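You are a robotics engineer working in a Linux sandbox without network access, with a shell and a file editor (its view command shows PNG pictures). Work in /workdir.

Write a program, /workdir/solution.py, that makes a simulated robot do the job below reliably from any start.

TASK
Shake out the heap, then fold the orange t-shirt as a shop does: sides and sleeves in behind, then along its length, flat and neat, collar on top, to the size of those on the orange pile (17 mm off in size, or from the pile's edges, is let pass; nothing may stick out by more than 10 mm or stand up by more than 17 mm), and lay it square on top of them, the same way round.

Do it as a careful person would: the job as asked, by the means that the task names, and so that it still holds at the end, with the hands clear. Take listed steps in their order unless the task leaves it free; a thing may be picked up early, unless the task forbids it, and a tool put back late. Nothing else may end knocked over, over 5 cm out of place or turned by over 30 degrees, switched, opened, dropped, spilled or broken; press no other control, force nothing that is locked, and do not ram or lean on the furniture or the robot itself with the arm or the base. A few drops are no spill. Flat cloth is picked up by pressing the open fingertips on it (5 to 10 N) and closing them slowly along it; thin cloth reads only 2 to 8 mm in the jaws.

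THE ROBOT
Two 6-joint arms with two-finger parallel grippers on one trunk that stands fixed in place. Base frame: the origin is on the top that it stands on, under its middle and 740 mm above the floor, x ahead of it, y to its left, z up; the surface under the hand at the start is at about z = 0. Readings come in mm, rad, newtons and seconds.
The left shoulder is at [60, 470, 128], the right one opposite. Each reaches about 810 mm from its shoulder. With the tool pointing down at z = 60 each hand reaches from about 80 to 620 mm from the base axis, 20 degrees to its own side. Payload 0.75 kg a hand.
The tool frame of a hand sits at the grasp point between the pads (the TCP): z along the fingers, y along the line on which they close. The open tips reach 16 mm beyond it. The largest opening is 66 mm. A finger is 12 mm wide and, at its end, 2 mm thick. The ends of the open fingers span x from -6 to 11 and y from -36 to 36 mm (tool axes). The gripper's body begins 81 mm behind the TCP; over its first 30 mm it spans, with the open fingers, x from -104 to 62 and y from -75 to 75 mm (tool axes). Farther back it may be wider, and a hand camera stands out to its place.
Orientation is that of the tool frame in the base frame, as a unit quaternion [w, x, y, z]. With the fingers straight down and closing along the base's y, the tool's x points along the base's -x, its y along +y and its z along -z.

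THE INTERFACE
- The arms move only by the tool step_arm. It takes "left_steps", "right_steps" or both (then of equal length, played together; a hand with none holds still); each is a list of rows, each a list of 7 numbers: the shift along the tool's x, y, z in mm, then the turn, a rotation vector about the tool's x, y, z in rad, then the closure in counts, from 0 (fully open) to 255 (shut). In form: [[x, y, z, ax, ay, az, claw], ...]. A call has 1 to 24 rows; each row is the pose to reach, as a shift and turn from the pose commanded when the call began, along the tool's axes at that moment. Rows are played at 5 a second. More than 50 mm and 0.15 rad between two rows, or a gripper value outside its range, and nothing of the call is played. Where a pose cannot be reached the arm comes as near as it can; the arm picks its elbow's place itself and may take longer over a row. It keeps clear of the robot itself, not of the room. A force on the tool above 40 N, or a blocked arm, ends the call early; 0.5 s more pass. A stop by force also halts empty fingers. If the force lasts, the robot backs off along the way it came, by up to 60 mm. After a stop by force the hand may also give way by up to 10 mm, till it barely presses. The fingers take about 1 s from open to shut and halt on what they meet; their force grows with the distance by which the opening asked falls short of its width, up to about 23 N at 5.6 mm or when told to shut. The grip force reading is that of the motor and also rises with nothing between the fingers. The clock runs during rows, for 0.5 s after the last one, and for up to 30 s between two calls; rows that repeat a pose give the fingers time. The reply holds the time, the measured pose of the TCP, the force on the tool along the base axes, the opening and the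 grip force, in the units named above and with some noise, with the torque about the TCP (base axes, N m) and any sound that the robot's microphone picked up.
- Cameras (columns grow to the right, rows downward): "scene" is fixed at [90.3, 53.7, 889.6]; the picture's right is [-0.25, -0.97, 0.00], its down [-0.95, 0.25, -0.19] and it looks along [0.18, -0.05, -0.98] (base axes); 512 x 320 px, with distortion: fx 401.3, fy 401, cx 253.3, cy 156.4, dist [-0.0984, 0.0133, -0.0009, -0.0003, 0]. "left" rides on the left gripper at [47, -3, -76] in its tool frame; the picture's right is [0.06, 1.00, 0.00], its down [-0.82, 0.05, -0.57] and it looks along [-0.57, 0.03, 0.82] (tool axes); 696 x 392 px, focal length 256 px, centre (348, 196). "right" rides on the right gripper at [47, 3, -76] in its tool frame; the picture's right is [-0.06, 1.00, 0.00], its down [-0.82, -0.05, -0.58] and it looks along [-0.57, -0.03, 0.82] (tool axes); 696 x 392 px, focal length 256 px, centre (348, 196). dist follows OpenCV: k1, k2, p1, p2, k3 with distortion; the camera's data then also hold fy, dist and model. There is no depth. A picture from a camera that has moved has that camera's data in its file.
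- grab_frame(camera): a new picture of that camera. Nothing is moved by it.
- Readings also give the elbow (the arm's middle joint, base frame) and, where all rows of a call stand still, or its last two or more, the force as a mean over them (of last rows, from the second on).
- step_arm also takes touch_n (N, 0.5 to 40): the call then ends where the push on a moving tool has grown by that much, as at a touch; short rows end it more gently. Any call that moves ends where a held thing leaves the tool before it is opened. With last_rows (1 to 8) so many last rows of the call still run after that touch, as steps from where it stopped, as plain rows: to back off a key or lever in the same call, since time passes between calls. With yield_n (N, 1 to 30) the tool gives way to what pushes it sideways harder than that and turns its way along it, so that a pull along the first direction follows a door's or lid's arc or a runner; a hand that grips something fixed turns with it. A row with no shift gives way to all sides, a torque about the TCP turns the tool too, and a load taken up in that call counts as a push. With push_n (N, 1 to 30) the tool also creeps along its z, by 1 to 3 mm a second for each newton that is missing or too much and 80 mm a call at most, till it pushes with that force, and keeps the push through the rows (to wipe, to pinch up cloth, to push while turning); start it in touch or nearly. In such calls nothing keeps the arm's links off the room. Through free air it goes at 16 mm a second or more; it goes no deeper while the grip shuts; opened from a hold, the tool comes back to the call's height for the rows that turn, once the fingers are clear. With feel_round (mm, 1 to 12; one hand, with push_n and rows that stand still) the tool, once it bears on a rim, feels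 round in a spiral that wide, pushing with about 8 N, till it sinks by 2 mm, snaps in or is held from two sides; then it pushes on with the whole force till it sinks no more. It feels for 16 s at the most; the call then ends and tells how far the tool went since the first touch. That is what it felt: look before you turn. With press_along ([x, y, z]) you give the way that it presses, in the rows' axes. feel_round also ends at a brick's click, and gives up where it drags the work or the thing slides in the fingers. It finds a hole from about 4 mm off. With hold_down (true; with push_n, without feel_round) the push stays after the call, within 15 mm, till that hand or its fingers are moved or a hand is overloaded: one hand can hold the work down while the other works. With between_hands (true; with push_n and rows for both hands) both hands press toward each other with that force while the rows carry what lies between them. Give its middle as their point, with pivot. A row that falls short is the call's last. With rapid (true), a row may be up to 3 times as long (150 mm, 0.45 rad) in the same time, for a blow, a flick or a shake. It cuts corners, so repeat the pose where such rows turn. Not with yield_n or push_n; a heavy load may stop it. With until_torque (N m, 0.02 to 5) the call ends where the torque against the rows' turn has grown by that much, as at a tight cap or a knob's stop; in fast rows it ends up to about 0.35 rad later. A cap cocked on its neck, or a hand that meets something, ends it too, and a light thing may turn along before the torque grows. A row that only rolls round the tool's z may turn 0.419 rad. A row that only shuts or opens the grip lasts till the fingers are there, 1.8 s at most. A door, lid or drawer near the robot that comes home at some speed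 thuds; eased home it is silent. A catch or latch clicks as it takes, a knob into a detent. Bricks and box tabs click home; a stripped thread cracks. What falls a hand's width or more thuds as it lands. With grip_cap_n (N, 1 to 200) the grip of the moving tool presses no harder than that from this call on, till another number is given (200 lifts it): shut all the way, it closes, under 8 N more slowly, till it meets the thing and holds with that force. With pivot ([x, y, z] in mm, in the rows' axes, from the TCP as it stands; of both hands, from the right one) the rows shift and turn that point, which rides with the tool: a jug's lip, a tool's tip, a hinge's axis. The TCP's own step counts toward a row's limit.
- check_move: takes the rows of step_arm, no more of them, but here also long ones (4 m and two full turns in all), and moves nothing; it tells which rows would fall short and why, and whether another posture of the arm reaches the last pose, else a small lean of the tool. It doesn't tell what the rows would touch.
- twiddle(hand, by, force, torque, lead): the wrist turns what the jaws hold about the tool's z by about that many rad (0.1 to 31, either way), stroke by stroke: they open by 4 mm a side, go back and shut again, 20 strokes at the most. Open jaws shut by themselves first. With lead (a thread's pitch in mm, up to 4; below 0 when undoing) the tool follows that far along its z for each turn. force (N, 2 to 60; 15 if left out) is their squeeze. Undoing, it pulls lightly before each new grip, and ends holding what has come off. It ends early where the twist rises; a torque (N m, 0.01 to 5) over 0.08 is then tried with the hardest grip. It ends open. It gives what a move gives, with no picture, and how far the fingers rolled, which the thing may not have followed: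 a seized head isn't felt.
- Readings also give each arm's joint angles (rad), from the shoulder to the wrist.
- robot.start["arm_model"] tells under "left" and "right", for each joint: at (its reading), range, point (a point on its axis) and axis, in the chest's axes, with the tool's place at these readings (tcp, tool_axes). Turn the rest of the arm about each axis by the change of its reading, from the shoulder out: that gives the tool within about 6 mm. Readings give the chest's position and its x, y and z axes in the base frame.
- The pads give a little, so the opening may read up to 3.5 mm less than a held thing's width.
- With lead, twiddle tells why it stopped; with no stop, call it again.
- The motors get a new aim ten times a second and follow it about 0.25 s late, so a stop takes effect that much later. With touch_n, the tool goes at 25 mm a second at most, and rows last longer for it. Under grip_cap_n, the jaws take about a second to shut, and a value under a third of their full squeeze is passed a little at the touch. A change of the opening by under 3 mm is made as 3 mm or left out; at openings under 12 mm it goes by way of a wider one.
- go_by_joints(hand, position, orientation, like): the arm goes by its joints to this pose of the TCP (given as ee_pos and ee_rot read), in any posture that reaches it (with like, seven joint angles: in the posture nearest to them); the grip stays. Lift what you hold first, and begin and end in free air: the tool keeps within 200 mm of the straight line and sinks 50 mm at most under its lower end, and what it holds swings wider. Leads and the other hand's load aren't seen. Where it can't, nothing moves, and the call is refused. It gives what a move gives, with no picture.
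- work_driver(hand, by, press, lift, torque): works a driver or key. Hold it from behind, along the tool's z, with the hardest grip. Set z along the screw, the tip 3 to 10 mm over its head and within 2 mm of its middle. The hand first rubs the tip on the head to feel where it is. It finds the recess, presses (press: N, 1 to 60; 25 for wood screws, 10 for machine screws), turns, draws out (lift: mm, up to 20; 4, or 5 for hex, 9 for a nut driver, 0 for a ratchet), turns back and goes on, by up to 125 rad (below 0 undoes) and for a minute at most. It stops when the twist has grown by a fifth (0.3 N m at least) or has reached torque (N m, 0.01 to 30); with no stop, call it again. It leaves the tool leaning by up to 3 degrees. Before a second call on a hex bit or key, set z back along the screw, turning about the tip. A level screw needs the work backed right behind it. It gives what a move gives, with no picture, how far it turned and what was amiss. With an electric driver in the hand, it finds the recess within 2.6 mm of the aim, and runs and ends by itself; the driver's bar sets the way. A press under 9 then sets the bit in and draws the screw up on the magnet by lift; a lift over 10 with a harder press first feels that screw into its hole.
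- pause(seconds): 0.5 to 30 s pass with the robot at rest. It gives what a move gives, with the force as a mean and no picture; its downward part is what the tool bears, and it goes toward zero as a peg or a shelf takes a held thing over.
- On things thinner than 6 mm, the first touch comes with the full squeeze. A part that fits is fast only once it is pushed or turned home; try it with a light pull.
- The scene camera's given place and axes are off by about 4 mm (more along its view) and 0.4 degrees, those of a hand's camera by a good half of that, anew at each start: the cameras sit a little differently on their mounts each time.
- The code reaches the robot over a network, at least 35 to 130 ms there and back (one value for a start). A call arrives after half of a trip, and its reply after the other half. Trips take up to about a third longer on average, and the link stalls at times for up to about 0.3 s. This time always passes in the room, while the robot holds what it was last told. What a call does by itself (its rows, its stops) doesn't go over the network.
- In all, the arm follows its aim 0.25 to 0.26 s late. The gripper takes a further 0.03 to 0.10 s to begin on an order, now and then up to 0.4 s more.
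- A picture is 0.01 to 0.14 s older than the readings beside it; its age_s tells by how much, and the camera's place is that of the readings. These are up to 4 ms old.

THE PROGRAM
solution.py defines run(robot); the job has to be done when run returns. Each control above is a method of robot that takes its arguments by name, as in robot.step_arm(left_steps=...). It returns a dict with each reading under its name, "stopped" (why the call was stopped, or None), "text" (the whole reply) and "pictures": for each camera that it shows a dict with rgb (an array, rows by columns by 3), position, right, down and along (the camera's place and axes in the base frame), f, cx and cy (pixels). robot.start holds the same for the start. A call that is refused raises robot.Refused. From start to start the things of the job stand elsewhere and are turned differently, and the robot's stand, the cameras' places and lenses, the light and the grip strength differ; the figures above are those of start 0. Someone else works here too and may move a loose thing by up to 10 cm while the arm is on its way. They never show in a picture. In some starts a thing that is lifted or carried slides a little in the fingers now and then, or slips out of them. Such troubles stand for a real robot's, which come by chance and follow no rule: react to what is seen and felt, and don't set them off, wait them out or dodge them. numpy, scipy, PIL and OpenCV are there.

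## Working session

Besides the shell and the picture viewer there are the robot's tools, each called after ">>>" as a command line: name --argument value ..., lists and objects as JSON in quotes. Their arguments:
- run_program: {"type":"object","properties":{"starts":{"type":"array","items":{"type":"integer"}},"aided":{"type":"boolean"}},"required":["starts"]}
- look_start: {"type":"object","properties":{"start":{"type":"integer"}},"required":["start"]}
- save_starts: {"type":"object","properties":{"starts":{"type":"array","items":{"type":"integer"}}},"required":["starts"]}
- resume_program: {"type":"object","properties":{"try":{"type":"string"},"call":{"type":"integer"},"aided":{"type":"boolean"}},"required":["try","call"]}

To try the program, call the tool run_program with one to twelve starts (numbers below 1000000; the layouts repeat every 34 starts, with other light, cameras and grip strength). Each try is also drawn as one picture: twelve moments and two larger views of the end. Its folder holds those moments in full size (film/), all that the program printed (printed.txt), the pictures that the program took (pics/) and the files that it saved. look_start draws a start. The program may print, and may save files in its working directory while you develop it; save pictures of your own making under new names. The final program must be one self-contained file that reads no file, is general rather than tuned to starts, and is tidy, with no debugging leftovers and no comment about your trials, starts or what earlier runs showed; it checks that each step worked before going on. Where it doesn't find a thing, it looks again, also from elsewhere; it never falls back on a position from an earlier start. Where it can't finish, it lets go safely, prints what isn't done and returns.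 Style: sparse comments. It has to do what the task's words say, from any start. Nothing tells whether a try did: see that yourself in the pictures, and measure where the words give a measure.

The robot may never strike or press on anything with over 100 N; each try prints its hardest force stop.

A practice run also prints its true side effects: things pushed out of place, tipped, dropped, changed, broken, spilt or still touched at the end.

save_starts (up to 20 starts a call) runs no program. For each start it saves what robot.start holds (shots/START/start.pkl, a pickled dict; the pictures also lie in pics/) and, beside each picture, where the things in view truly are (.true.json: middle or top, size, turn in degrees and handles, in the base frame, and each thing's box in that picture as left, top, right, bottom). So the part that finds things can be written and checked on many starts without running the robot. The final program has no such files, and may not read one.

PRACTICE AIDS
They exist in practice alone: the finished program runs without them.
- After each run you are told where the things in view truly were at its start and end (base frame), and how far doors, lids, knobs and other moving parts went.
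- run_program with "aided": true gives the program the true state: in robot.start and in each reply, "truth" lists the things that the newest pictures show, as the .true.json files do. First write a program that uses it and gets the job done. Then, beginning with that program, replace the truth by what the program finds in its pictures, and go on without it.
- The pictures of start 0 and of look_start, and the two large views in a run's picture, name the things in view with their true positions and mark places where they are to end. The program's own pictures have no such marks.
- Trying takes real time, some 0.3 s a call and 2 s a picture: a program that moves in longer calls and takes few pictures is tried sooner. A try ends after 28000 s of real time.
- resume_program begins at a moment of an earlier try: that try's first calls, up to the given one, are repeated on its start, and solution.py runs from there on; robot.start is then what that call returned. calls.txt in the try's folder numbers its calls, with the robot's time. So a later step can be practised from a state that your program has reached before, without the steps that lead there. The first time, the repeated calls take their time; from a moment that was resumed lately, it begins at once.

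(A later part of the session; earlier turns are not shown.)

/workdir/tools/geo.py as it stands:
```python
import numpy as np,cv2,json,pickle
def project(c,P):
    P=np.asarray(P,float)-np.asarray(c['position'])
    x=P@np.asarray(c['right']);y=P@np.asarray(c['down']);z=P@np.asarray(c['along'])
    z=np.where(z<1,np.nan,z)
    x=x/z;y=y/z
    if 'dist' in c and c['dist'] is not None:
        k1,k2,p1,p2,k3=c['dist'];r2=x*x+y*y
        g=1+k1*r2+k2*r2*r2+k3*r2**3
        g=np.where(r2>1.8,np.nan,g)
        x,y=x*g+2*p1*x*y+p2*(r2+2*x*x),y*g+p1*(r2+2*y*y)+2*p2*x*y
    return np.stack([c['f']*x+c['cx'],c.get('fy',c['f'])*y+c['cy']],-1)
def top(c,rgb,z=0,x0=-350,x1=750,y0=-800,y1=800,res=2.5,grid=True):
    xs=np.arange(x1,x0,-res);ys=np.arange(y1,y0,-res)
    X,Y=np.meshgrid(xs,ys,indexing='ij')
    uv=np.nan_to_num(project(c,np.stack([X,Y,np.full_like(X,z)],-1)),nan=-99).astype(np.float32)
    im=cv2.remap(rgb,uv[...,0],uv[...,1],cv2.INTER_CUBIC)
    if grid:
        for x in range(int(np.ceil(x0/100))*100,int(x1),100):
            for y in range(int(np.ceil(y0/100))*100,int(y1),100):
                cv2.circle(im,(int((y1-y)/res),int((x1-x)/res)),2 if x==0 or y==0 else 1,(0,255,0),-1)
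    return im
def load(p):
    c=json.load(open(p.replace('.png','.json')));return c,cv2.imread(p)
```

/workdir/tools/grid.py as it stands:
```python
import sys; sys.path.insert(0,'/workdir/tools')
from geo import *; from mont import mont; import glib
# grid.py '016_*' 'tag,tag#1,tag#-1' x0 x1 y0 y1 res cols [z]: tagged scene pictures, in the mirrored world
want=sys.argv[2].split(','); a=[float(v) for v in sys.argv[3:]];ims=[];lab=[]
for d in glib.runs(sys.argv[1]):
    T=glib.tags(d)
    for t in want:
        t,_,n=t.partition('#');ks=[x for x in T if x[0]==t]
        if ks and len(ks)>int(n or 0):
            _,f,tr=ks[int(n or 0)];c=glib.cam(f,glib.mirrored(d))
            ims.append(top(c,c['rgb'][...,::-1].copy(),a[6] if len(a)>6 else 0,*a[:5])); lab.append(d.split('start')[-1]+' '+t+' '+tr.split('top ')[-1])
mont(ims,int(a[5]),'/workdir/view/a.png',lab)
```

View /workdir/view/a.png

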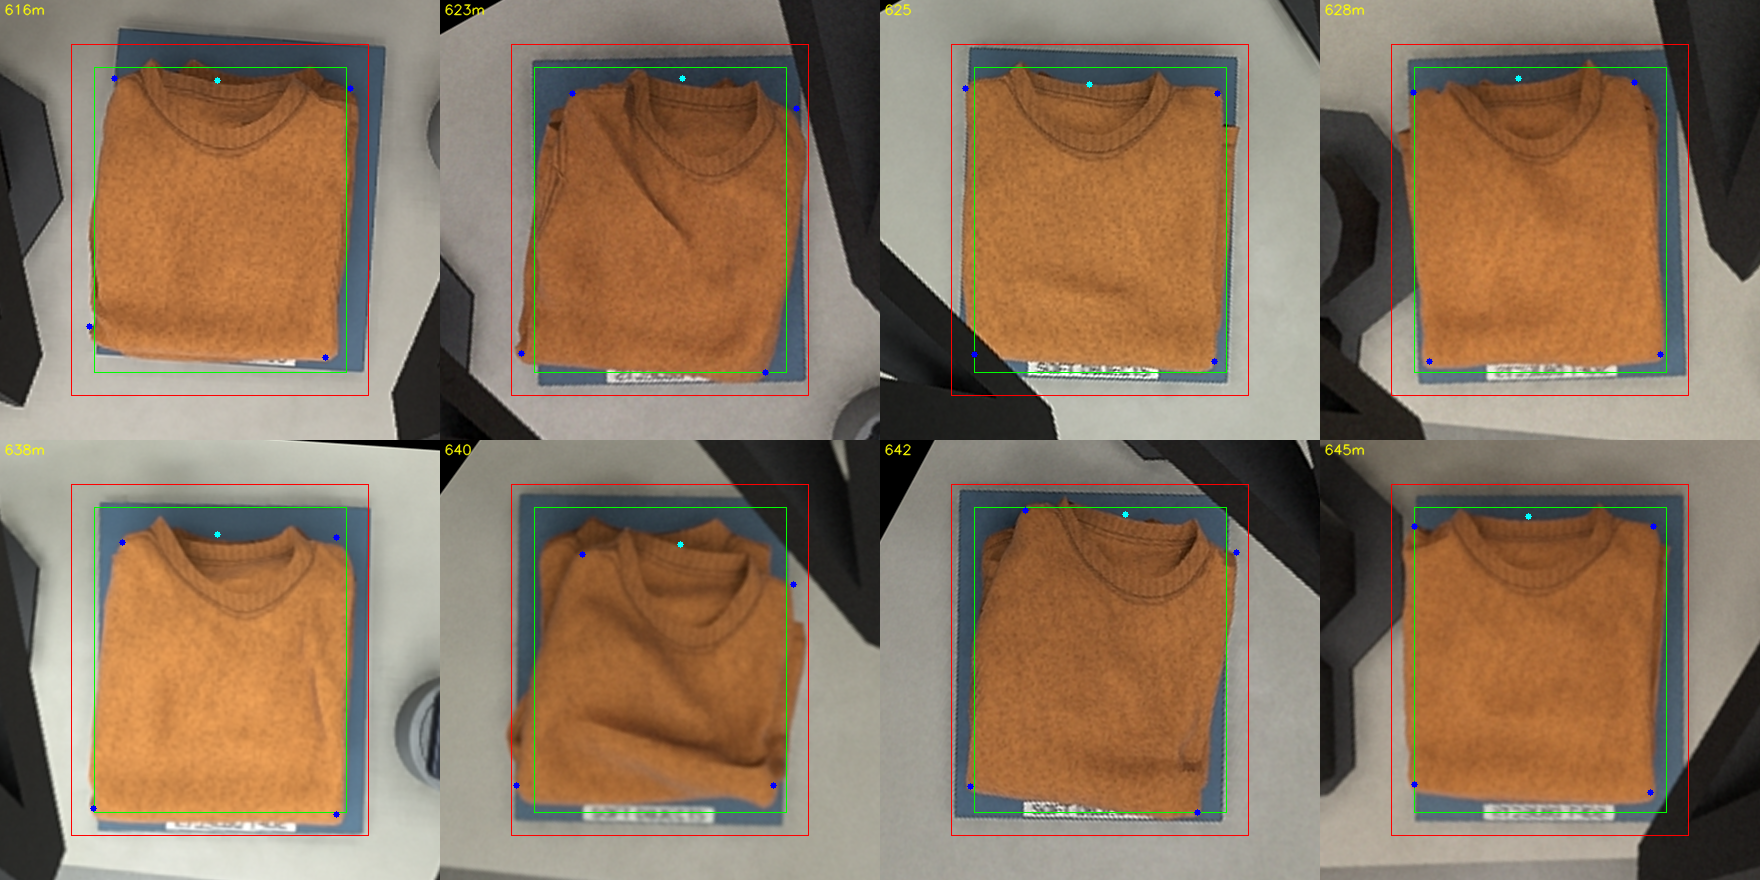

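```bash
cd /workdir; grep -v "truth\|stops so far" runs/033_start634/log.txt | cut -c1-230 | sed -n '1,12p'; echo ...; grep -v "truth\|stops so far" runs/033_start634/log.txt | cut -c1-230 | awk '/== dropped/{c++} c>=1' | head -48; echo ...;  grep -v "truth\|stops so far" runs/033_start634/log.txt | cut -c1-230 | awk '/TROUBLE/{c++} c>=1' | head -90
```

```text
VAR {'width': 56, 'inset': 17, 'open': 28, 'free': 36, 'cuff': 10, 'sleeve': (26, 12), 'roll': 26, 'arc': 1.5, 'crab': 0.35, 'tight': 800, 'low': 120, 'bias': (14, 5), 'accept': 14, 'tow': 35, 'gain': 0.8, 'near': 0.08, 'askew': 6
[t=2.7 r=3] 10r  | l [300,530,250] e[2,0,-1] op 66.1 F[6,1,4] | r [300,-530,250] e[2,0,-3] op 66.1 F[7,-2,4]
    TIGHT left -15 row 0 [[389.0, 476.0, 260.0]]
    strain 7
[t=8.0 r=12] 22r  | l [307,102,362] e[0,3,-1] op 66.1 F[-7,6,-5]
collar lines [0.0286, 0.0108]
[t=13.0 r=19] 20r  | l [300,530,250] e[2,0,-1] op 66.1 F[6,0,5]
pile hand [326. 130.] 2.909 scene [328. 128.] 2.905 1.0
room 542.0 False mirrored False
    place [ 165. -250.] 0.3 cost 16
    place [ 170. -440.] -0.23 cost 38
    place [ 370. -382.] 0.77 cost 123
...
== dropped 5
hem flaw 16
    strain 0
[t=56.9 r=352] 24r  | l [222,-65,113] e[1,3,0] op 44.5 F[-3,14,-3] | r [287,-318,113] e[0,0,12] op 43.7 F[0,-1,3]
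[t=58.1 r=354] 3r  | l [222,-65,27] e[3,1,5] op 44.5 F[1,-3,3] | r [287,-318,27] e[0,1,13] op 43.7 F[0,0,3]
    align left [3. 8.] rim -1.5
    align right [3. 6.] rim -0.5
[t=62.6 r=382] 17r ['push_n'] | l [217,-64,13] e[4,0,-8] op 4.2 F[-1,-1,12] | r [290,-323,13] e[2,2,-9] op 2.2 F[-1,0,5]
[t=64.0 r=396] 2r  | l [219,-63,40] e[0,6,-20] op 2.5 F[-1,1,-3] | r [292,-322,40] e[-5,-3,-1] op 2.2 F[-1,1,-6]
GRIP left op 2.5 in 12 side -2
GRIP right op 2.2 in 12 side -1
[t=67.8 r=432] 15r  | l [140,24,505] e[-5,-13,-18] op 2.5 F[0,0,-4] | r [391,-91,505] e[-8,-2,3] op 2.2 F[-5,-6,-9]
[t=71.6 r=462] 10r ['rapid'] | l [140,24,505] e[-2,0,0] op 2.5 F[2,8,-12] | r [391,-91,505] e[-7,0,7] op 2.2 F[-4,-8,-11]
[t=77.0 r=505] 24r  | l [67,-291,79] e[0,3,-11] op 2.2 F[-1,17,1] | r [318,-406,79] e[-4,2,3] op 2.2 F[7,2,1]
[t=78.4 r=517] 4r  | l [106,-277,14] e[-3,0,4] op 2.5 F[-1,13,5] | r [302,-471,14] e[-2,2,8] op 2.2 F[-2,0,3]
[t=80.2 r=531] 5r  | l [69,-272,27] e[9,-1,-5] op 25.5 F[2,-15,7] | r [295,-505,24] e[-2,1,2] op 26.3 F[6,0,-5]
[t=81.4 r=539] 3r  | l [68,-236,117] e[3,0,-32] op 26.0 F[1,-14,-1] | r [295,-505,114] e[-5,0,-3] op 26.3 F[2,0,-5]
[t=87.2 r=549] 24r  | l [369,468,232] e[5,-2,0] op 66.1 F[8,0,3] | r [299,-526,231] e[-5,0,3] op 65.8 F[-5,1,-5]
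[t=88.3 r=551] 3r  | l [300,530,250] e[5,-1,2] op 66.1 F[6,1,3] | r [300,-530,250] e[-5,-1,4] op 65.8 F[-4,1,-5]
== flat 6
fit 0.74 [ 139. -428.] -0.4 area 129
neckline 0.0023
line [[4.0, 83.0], [408.0, 100.0], [428.0, 57.0]] length 405
    strain 24
[t=94.5 r=560] 24r  | l [386,-96,24] e[1,1,4] op 50.4 F[2,-2,2] | r [227,-435,24] e[0,1,10] op 50.4 F[0,-1,5]
    align right [4. 7.] rim 1.1
    align left [1. 2.] rim None
[t=99.1 r=596] 17r ['push_n'] | l [388,-94,14] e[0,-8,2] op 3.9 F[-10,13,7] | r [230,-430,13] e[-1,-4,-13] op 3.9 F[-2,-1,12]
[t=100.6 r=610] 2r  | l [385,-99,40] e[1,2,-12] op 3.4 F[0,-1,0] | r [228,-436,40] e[-5,-1,2] op 1.4 F[2,0,-7]
GRIP right op 1.4 in 17 side -1
GRIP left op 3.4 in 14 side 2
[t=101.6 r=621] 1r  | r [228,-436,14] e[1,2,9] op 1.4 F[-1,1,3]
[t=103.2 r=634] 5r  | r [213,-467,24] e[0,4,4] op 32.5 F[6,3,-3]
[t=104.3 r=644] 3r  | r [230,-467,114] e[-4,2,-1] op 32.5 F[2,2,-5]
    strain 4
[t=106.0 r=656] 5r  | r [233,-423,24] e[0,3,10] op 55.4 F[0,-1,4]
    align right [4. 7.] rim -3.1
[t=110.3 r=699] 17r ['push_n','press_along'] | r [231,-428,13] e[1,2,-12] op 3.1 F[-1,1,13]
[t=111.3 r=710] 2r  | r [231,-428,40] e[-5,0,0] op 3.1 F[1,0,-6]
GRIP right op 3.1 in 29 side 0
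[t=114.4 r=746] 11r  | l [176,-38,385] e[-4,-2,-6] op 3.4 F[1,12,-11] | r [431,-302,385] e[-4,1,7] op 3.1 F[-10,-2,-10]
[t=116.2 r=764] 5r ['rapid'] | l [176,-38,385] e[-4,-1,-4] op 3.4 F[0,12,-10] | r [431,-302,385] e[-3,-1,6] op 3.1 F[-11,-2,-11]
[t=118.0 r=785] 5r  | l [298,80,385] e[-4,-11,-13] op 3.4 F[-1,0,-3] | r [553,-183,385] e[-3,-1,5] op 2.8 F[-6,-2,-3]
[t=121.5 r=835] 14r ['rapid'] | l [49,-162,26] e[4,5,-9] op 3.4 F[-1,15,1] | r [304,-425,26] e[9,15,19] op 2.8 F[7,-1,-2]
    ! right hand out of reach, approached as far as the arm can: row 14 (row 14: joint 6 at its end (1 is at the shoulder); short by 26.0 mm and 0.192 rad)
[t=122.3 r=845] 1r ['rapid'] | l [49,-162,26] e[3,3,-8] op 3.4 F[0,15,1] | r [304,-425,26] e[9,15,20] op 2.8 F[6,-1,-2]
    ! right hand out of reach, approached as far as the arm can: row 1 (row 1: joint 6 at its end (1 is at the shoulder); short by 30.0 mm and 0.192 rad)
[t=123.0 r=852] 1r ['rapid'] | l [49,-162,26] e[3,3,-8] op 3.4 F[-1,14,0] | r [304,-425,26] e[9,15,20] op 2.8 F[7,-1,-2]
...
TROUBLE the shirt does not lie spread out
[t=169.9 r=1122] 3r  | l [300,530,250] e[1,-2,13] op 66.1 F[6,0,3] | r [300,-530,250] e[-5,1,3] op 66.1 F[-4,2,-5]
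[t=171.1 r=1123] 3r  | l [300,530,340] e[-3,-2,12] op 66.1 F[-4,-2,-7] | r [300,-530,340] e[-6,0,2] op 66.1 F[-6,2,-6]
[t=172.4 r=1125] 3r  | l [300,530,250] e[1,-1,13] op 66.1 F[6,2,4] | r [300,-530,250] e[-1,-1,2] op 66.1 F[6,-3,4]
== heap 9
    strain 87
[t=178.4 r=1132] 24r  | l [57,-115,123] e[1,3,5] op 44.5 F[-1,11,-2] | r [285,-414,123] e[0,-2,7] op 44.5 F[0,0,3]
[t=180.0 r=1136] 5r  | l [21,-128,24] e[3,-1,9] op 44.5 F[0,-4,3] | r [283,-410,24] e[3,-1,7] op 44.5 F[0,0,3]
    TIGHT left -16 row 4 [[21.0, -128.0, 24.0]]
    align left [-3.  4.] rim 3.9
    align right [ 9. -3.] rim 5.9
[t=184.5 r=1191] 17r ['push_n'] | l [20,-130,13] e[3,-2,-2] op 6.4 F[-2,-12,12] | r [286,-413,13] e[4,3,-9] op 5.6 F[1,0,9]
    TIGHT left -18 row 3 [[19.0, -130.0, 13.0]]
[t=185.4 r=1207] 2r  | l [20,-131,70] e[3,4,-26] op 6.2 F[1,2,-3] | r [283,-408,70] e[-3,-2,-3] op 5.0 F[0,-1,-4]
    TIGHT left -15 row 0 [[20.0, -131.0, 36.0]]
GRIP left op 6.2 in 20 side -1
GRIP right op 5.0 in 18 side -3
[t=188.4 r=1250] 11r  | l [195,0,410] e[-4,-7,-1] op 6.2 F[-2,5,-7] | r [311,-374,410] e[-6,-3,4] op 5.0 F[-4,1,-6]
[t=189.8 r=1263] 1r  | l [188,24,410] e[-1,-13,-7] op 5.0 F[4,-15,9] | r [319,-398,410] e[-8,2,7] op 5.0 F[-6,6,-8]
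    stretch 442 16
[t=191.4 r=1285] 1r  | l [185,33,410] e[-2,-11,-3] op 5.0 F[-2,4,-7] | r [321,-407,410] e[-6,-2,5] op 0.0 F[-2,0,-1]
    ! stopped in row 1 (right hand): the held thing left the tool; the commanded pose is now the measured one
TROUBLE the shirt slipped out of a hand
[t=193.5 r=1311] 8r  | l [183,22,95] e[1,-3,9] op 5.0 F[0,-1,3]
[t=195.9 r=1332] 3r  | l [183,22,95] e[1,-2,6] op 66.1 F[-1,1,4] | r [315,-409,415] e[0,0,0] op 66.1 F[2,-2,4]
[t=197.1 r=1339] 3r  | l [183,22,185] e[3,1,-13] op 66.1 F[1,0,-5] | r [315,-409,505] e[3,-1,-6] op 66.1 F[1,1,-3]
[t=201.3 r=1344] 17r  | l [300,530,250] e[7,-2,-6] op 66.1 F[7,0,3] | r [300,-530,250] e[-1,3,5] op 66.1 F[0,1,3]
== heap 10
    strain 0
[t=206.3 r=1356] 19r  | l [177,48,24] e[3,-4,8] op 44.2 F[0,-2,3] | r [200,-120,24] e[3,1,3] op 43.7 F[0,1,4]
    align left [-8.  9.] rim 5.9
    align right [-6. 13.] rim None
[t=210.9 r=1407] 17r ['push_n'] | l [169,55,13] e[9,-6,4] op 3.6 F[5,-2,9] | r [183,-108,13] e[3,2,-6] op 3.1 F[0,-4,7]
[t=211.9 r=1419] 2r  | l [169,54,70] e[2,4,-13] op 3.4 F[0,0,-6] | r [183,-103,70] e[0,-7,-9] op 3.1 F[0,0,-5]
GRIP left op 3.4 in 17 side 5
GRIP right op 3.1 in 16 side 0
[t=214.8 r=1452] 10r  | l [225,-96,410] e[1,4,1] op 3.4 F[-2,12,-9] | r [281,-278,410] e[-1,-2,6] op 3.1 F[-5,-1,-9]
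[t=215.7 r=1460] 1r  | l [218,-72,410] e[4,-6,-13] op 3.4 F[3,-12,8] | r [288,-302,410] e[-2,-1,7] op 3.1 F[-6,0,-9]
    stretch 240 6
[t=216.5 r=1468] 1r  | l [212,-48,410] e[3,-5,-11] op 3.4 F[3,-10,7] | r [295,-326,410] e[-1,-1,7] op 3.1 F[-7,1,-8]
    stretch 290 5
[t=217.3 r=1476] 1r  | l [205,-24,410] e[3,-5,-11] op 3.4 F[3,-11,7] | r [302,-350,410] e[-3,1,7] op 2.8 F[-7,2,-9]
    stretch 340 7
[t=218.8 r=1491] 1r  | l [198,0,410] e[2,-3,-10] op 3.4 F[-1,4,-5] | r [309,-374,410] e[1,-3,9] op 0.6 F[2,-1,4]
    ! stopped in row 1 (right hand): the held thing left the tool; the commanded pose is now the measured one
TROUBLE the shirt slipped out of a hand
[t=220.9 r=1511] 7r  | l [200,-3,95] e[1,-4,9] op 3.4 F[0,-1,3]
[t=222.9 r=1529] 3r  | l [200,-3,95] e[0,-4,7] op 65.8 F[1,0,3] | r [310,-377,419] e[5,0,-3] op 66.1 F[7,-1,8]
[t=224.3 r=1541] 4r  | l [200,-3,185] e[3,0,-14] op 65.8 F[0,-1,-4] | r [310,-377,509] e[4,-1,-7] op 66.1 F[1,-1,-4]
[t=229.0 r=1551] 18r  | l [300,530,250] e[3,-3,-12] op 65.8 F[0,0,-5] | r [300,-530,250] e[0,5,4] op 66.1 F[0,0,4]
    hidden [145. -65.]
    strain 5
[t=233.9 r=1557] 20r  | r [113,-55,362] e[-1,1,-3] op 66.1 F[-4,-10,-8]
== heap 11
    strain 1
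    strain 4
    strain 8
[t=240.0 r=1565] 24r  | l [305,139,190] e[2,2,3] op 44.2 F[-2,4,-1] | r [228,-46,197] e[-1,5,-17] op 44.2 F[4,13,4]
[t=242.4 r=1567] 13r  | l [112,-18,24] e[137,62,121] op 44.2 F[2,-1,1] | r [283,-52,24] e[-21,-3,104] op 44.2 F[4,-4,-1]
    TIGHT gap -9 row 7 [[159.0, 8.0, 130.0], [272.0, -51.0, 130.0]]
    ! stopped in row 9 (left hand): the force on the tool passed its limit at 40 N (the readings are from after the stop) (hand on the other arm); the commanded pose is now the measured one
[t=243.8 r=1569] 7r  | l [112,-18,24] e[122,49,123] op 44.2 F[2,-6,4] | r [283,-52,24] e[-19,-6,100] op 44.2 F[3,1,0]
    TIGHT gap -6 row 2 [[147.0, -2.0, 119.0], [278.0, -53.0, 115.0]]
    ! stopped in row 4 (left hand): the force on the tool passed its limit at 43 N (the readings are from after the stop) (hand on the other arm); the commanded pose is now the measured one
TROUBLE an arm did not get where it should
[t=245.7 r=1571] 3r  | l [234,31,147] e[1,1,-1] op 66.1 F[2,-7,3] | r [264,-58,124] e[0,0,-1] op 66.1 F[3,2,-1]
    TIGHT gap -8 row 0 [[234.0, 31.0, 147.0], [264.0, -58.0, 124.0]]
    strain 5
[t=246.9 r=1572] 3r  | l [234,31,237] e[1,3,-7] op 66.1 F[0,2,-4] | r [264,-58,214] e[-1,2,-11] op 66.1 F[0,2,-4]
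    TIGHT gap 1 row 0 [[234.0, 31.0, 177.0], [264.0, -58.0, 154.0]]
[t=251.9 r=1577] 21r  | l [300,530,250] e[11,2,-6] op 66.1 F[5,1,3] | r [300,-530,250] e[-14,-1,-4] op 66.1 F[7,-1,3]
```

View /workdir/runs/033_start634/film.png

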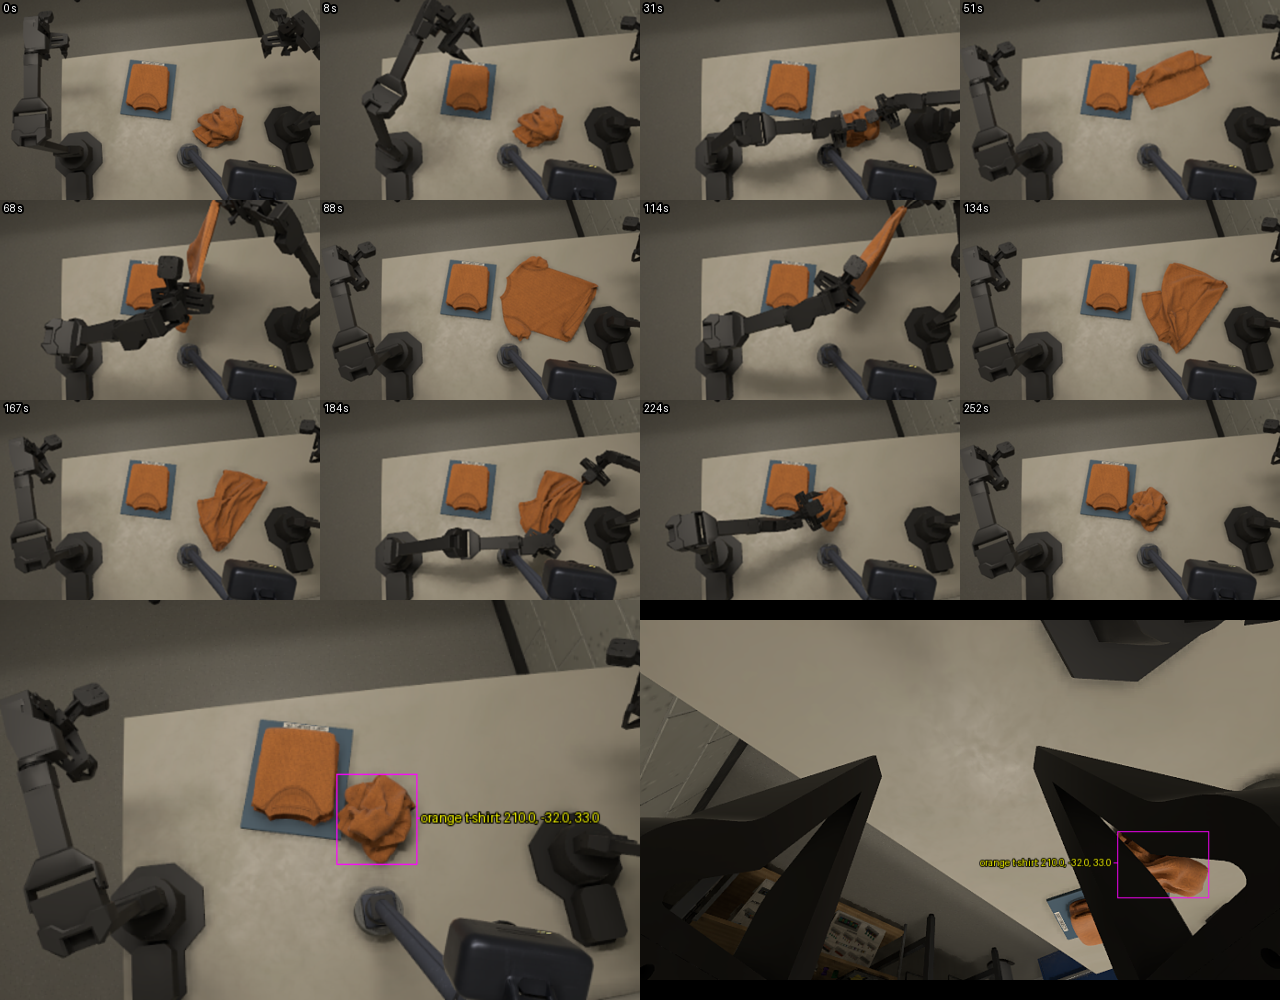

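```bash
cd /workdir; f(){ grep -v "truth\|stops so far" runs/033_start$1/log.txt | cut -c1-210; }; echo 637; f 637 | awk '/== stack/{c++} c>=1' | head -24; echo 639; f 639 | awk '/== strip/{c++} c>=1' | head -34; python3 tools/towlog.py '033_start616' | cut -c1-220; grep -h "place\|^room" runs/033_start627/log.txt
```

```text
637
== stack 14
size 226 183 stray 5 0 [133.  40.] -2.9
pile now [-84. 210.] -0.067 1.0
last stop 50.0 0.5
tow run 200 lead 60 axle 160.0 via [120  60] cost 79 strain 0 askew 0.0 radius 31
    strain 21
[t=194.8 r=1366] 24r  | l [253,84,139] e[5,8,7] op 56.0 F[0,1,4] | r [71,1,142] e[0,3,-10] op 55.2 F[0,9,-1]
[t=196.2 r=1368] 5r  | l [204,41,32] e[7,6,29] op 56.0 F[1,-1,3] | r [76,2,32] e[1,3,48] op 55.2 F[-1,0,3]
    ! left hand out of reach, approached as far as the arm can: row 4 (row 4: the arm would meet the robot's body; short by 19.0 mm and 0.0 rad)
[t=197.0 r=1370] 2r  | l [204,41,32] e[7,5,17] op 56.0 F[1,-2,4] | r [76,2,32] e[1,3,47] op 55.2 F[0,1,6]
    ! left hand out of reach, approached as far as the arm can: row 1 (row 1: the arm would meet the robot's body; short by 23.0 mm and 0.0 rad)
[t=197.8 r=1371] 2r  | l [204,41,32] e[7,4,12] op 56.0 F[2,-2,4] | r [76,2,32] e[1,3,47] op 55.2 F[0,1,5]
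    ! left hand out of reach, approached as far as the arm can: row 1 (row 1: the arm would meet the robot's body; short by 23.0 mm and 0.0 rad)
TROUBLE an arm did not get where it should
[t=199.5 r=1373] 3r  | l [204,41,37] e[6,4,6] op 65.6 F[-2,3,1] | r [77,5,80] e[5,1,0] op 64.4 F[3,1,8]
[t=200.8 r=1374] 3r  | l [204,41,127] e[3,9,-15] op 65.6 F[1,1,-4] | r [77,5,170] e[0,-2,-26] op 65.6 F[0,0,-5]
[t=205.4 r=1379] 19r  | l [300,530,250] e[5,6,-12] op 65.6 F[2,0,-5] | r [300,-530,250] e[5,2,-14] op 65.6 F[1,0,-4]
    hidden [ 62. -20.]
    strain 5
[t=211.1 r=1387] 22r  | r [31,-10,362] e[1,0,-6] op 65.6 F[-2,-9,-6]
== heap 15
    strain 0
[t=216.3 r=1395] 19r  | l [221,48,24] e[6,4,8] op 44.0 F[1,-2,4] | r [112,-162,24] e[1,2,1] op 44.0 F[1,1,3]
    align left [5. 3.] rim None
639
== strip 9
size 427 170 stray 9 7 [ 286. -305.] 0.34
drag 170 cost 49
    strain 10
[t=142.7 r=803] 23r  | l [212,109,27] e[3,2,6] op 55.5 F[2,0,3] | r [91,42,27] e[2,-4,8] op 56.4 F[0,1,3]
    align left [ 8. 13.] rim -2.3
    align right [-16.  15.] rim -0.5
[t=147.2 r=845] 17r ['push_n'] | l [227,118,14] e[-4,-1,-6] op 0.0 F[6,4,12] | r [74,65,13] e[2,-6,-17] op 3.6 F[-1,-10,4]
[t=148.0 r=855] 1r  | l [213,111,30] e[5,8,-7] op 0.0 F[0,0,-4] | r [75,62,30] e[0,-9,-16] op 3.6 F[0,-1,-3]
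GRIP left op 0.0 in 18 side 5
GRIP right op 3.6 in 20 side 0
    strain 0
[t=149.9 r=874] 5r  | l [213,108,33] e[9,4,7] op 62.3 F[2,-2,2]
    TIGHT gap -15 row 3 [[213.0, 108.0, 53.0], [75.0, 62.0, 30.0]]
    align left [ 8. 13.] rim None
[t=154.0 r=916] 17r ['push_n','press_along'] | l [206,103,13] e[10,1,5] op 0.0 F[1,3,10]
    TIGHT gap -20 row 14 [[206.0, 103.0, 13.0], [75.0, 62.0, 30.0]]
[t=154.8 r=924] 1r  | l [206,103,30] e[5,9,-9] op 0.0 F[-1,1,-5]
    TIGHT gap -20 row 0 [[206.0, 103.0, 30.0], [75.0, 62.0, 30.0]]
GRIP left op 0.0 in 24 side 2
    strain 0
[t=156.3 r=941] 4r  | l [206,103,24] e[7,6,5] op 64.0 F[-2,3,2]
    TIGHT gap -27 row 0 [[206.0, 103.0, 35.0], [75.0, 62.0, 30.0]]
    align left [ 8. 13.] rim -10.6
[t=160.7 r=984] 17r ['push_n','press_along'] | l [196,106,13] e[11,2,8] op 0.0 F[6,-2,9]
    TIGHT gap -32 row 8 [[196.0, 106.0, 13.0], [75.0, 62.0, 30.0]]
[t=161.5 r=991] 1r  | l [196,106,30] e[7,9,-6] op 0.0 F[2,3,-3]
    TIGHT gap -30 row 0 [[196.0, 106.0, 30.0], [75.0, 62.0, 30.0]]
GRIP left op 0.0 in 28 side 3
TROUBLE the fingers did not get the cloth
[t=162.4 r=1000] 1r  | r [75,62,30] e[-3,-10,-14] op 3.6 F[-2,0,-4]
    TIGHT gap -30 row 0 [[196.0, 106.0, 30.0], [75.0, 62.0, 30.0]]
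[t=164.8 r=1017] 3r  | l [196,106,30] e[6,9,-4] op 65.9 F[2,2,-2] | r [75,62,30] e[-2,-8,-14] op 65.5 F[-1,7,-3]
    TIGHT gap -30 row 0 [[196.0, 106.0, 30.0], [75.0, 62.0, 30.0]]
616
           tips [[-138,335],[-172,191]] z [39, 43] cz [32, 32] op [56.1, 55.5] C [[-359,222],[-162,172],[-322,382],[-123,351]] N [[-338,308]] H [[-341,266],[-300,356]] 35.0 P [[0,0]] 0
           tips [[-142,328],[-172,195]] z [5, 8] cz [-3, 0] op [8.7, 6.8] C [[-352,219],[-154,185],[-332,364],[-133,348]] N [[-328,311]] H [[-334,267],[-290,356]] 36.0 P [[0,0]] 0
           tips [[-135,321],[-178,195]] z [10, 11] cz [25, 25] op [7.8, 6.5] C [[-355,225],[-162,183],[-295,388],[-127,342]] N [[-324,319]] H [[-332,275],[-285,359]] 41.0 P [[0,0]] 0
   towed   tips [[-138,325],[-177,195]] z [22, 22] cz [40, 40] op [7.8, 6.5] C [[-355,225],[-161,182],[-325,371],[-131,346]] N [[-324,318]] H [[-333,274],[-286,359]] 51.0 P [[0,0]] 0
   towed   tips [[-44,272],[-110,155]] z [91, 99] cz [101, 101] op [7.8, 6.2] C [[-247,188],[-100,138],[-206,328],[-30,291]] N [[-211,274]] H [[-221,230],[-167,311]] 127.0 P [[0,0]] 0
   towing  tips [[65,22],[-74,11]] z [86, 82] cz [93, 86] op [7.4, 6.2] C [[-82,-8],[84,15],[-104,170],[63,183]] N [[-7,177]] H [[-54,169],[41,163]] 111.0 P [[0,0]] 0
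   towing  tips [[71,-19],[-68,-25]] z [79, 80] cz [88, 84] op [7.4, 6.2] C [[-77,-44],[89,-27],[-92,137],[76,146]] N [[5,146]] H [[-42,142],[50,130]] 106.0 P [[1,-8]] 2
   towing  tips [[74,-46],[-63,-52]] z [79, 74] cz [86, 82] op [7.4, 6.2] C [[-72,-71],[93,-53],[-93,116],[78,122]] N [[4,123]] H [[-42,117],[51,109]] 103.0 P [[1,-10]] 1
   towed   tips [[77,-71],[-58,-79]] z [74, 73] cz [82, 83] op [7.4, 6.2] C [[-67,-97],[97,-80],[-96,92],[56,116]] N [[4,96]] H [[-41,87],[54,84]] 98.0 P [[1,-10]] 1
           tips [[77,-74],[-57,-81]] z [72, 70] cz [76, 78] op [7.4, 6.2] C [[-66,-98],[96,-83],[-96,91],[82,95]] N [[5,95]] H [[-40,86],[53,82]] 96.0 P [[1,-10]] 1
   landed  tips [[78,-73],[-58,-81]] z [72, 82] cz [79, 96] op [7.4, 6.2] C [[-66,-98],[96,-82],[-95,90],[57,113]] N [[5,94]] H [[-40,85],[53,81]] 108.0 P [[1,-10]] 1
           tips [[78,-73],[-90,-85]] z [72, 76] cz [79, 106] op [7.4, 36.3] C [[-81,-111],[97,-82],[-95,90],[81,94]] N [[5,94]] H [[-40,84],[53,81]] 96.0 P [[1,-10]] 1
           tips [[78,-73],[-87,-85]] z [72, 161] cz [79, 196] op [7.4, 36.3] C [[-80,-110],[97,-82],[-95,90],[81,94]] N [[5,94]] H [[-40,84],[53,81]] 96.0 P [[1,-10]] 1
           tips [[80,-102],[-87,-86]] z [82, 164] cz [90, 196] op [36.3, 36.3] C [[-80,-112],[98,-92],[-95,90],[81,94]] N [[5,94]] H [[-40,85],[53,81]] 84.0 P [[1,-10]] 1
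           tips [[81,-106],[-87,-86]] z [166, 165] cz [180, 196] op [36.3, 36.3] C [[-80,-112],[98,-92],[-95,90],[81,94]] N [[5,94]] H [[-40,85],[53,81]] 84.0 P [[1,-10]] 1
           tips [[240,262],[-561,527]] z [232, 235] cz [237, 240] op [66.0, 66.0] C [[-80,-112],[98,-92],[-95,90],[81,94]] N [[5,94]] H [[-40,85],[53,81]] 84.0 P [[1,-10]] 1
   laid    tips [[355,246],[-677,470]] z [240, 246] cz [250, 250] op [66.0, 66.0] C [[-80,-112],[98,-92],[-95,90],[81,94]] N [[5,94]] H [[-40,85],[53,81]] 84.0
room 506.0 False mirrored False
    place [ 201. -214.] 0.3 cost 11
    place [ 206. -408.] -0.16 cost 25
    place [ 338. -400.] 0.23 cost 89
```

```bash
cd /workdir; python3 tools/grid.py '033_start627,033_start634,033_start637,033_start639,033_start640,033_start623,033_start628,033_start645' 'flat,strip,stack,heap,dropped' 0 600 -560 400 3.0 8
```

```text
(no output)
```

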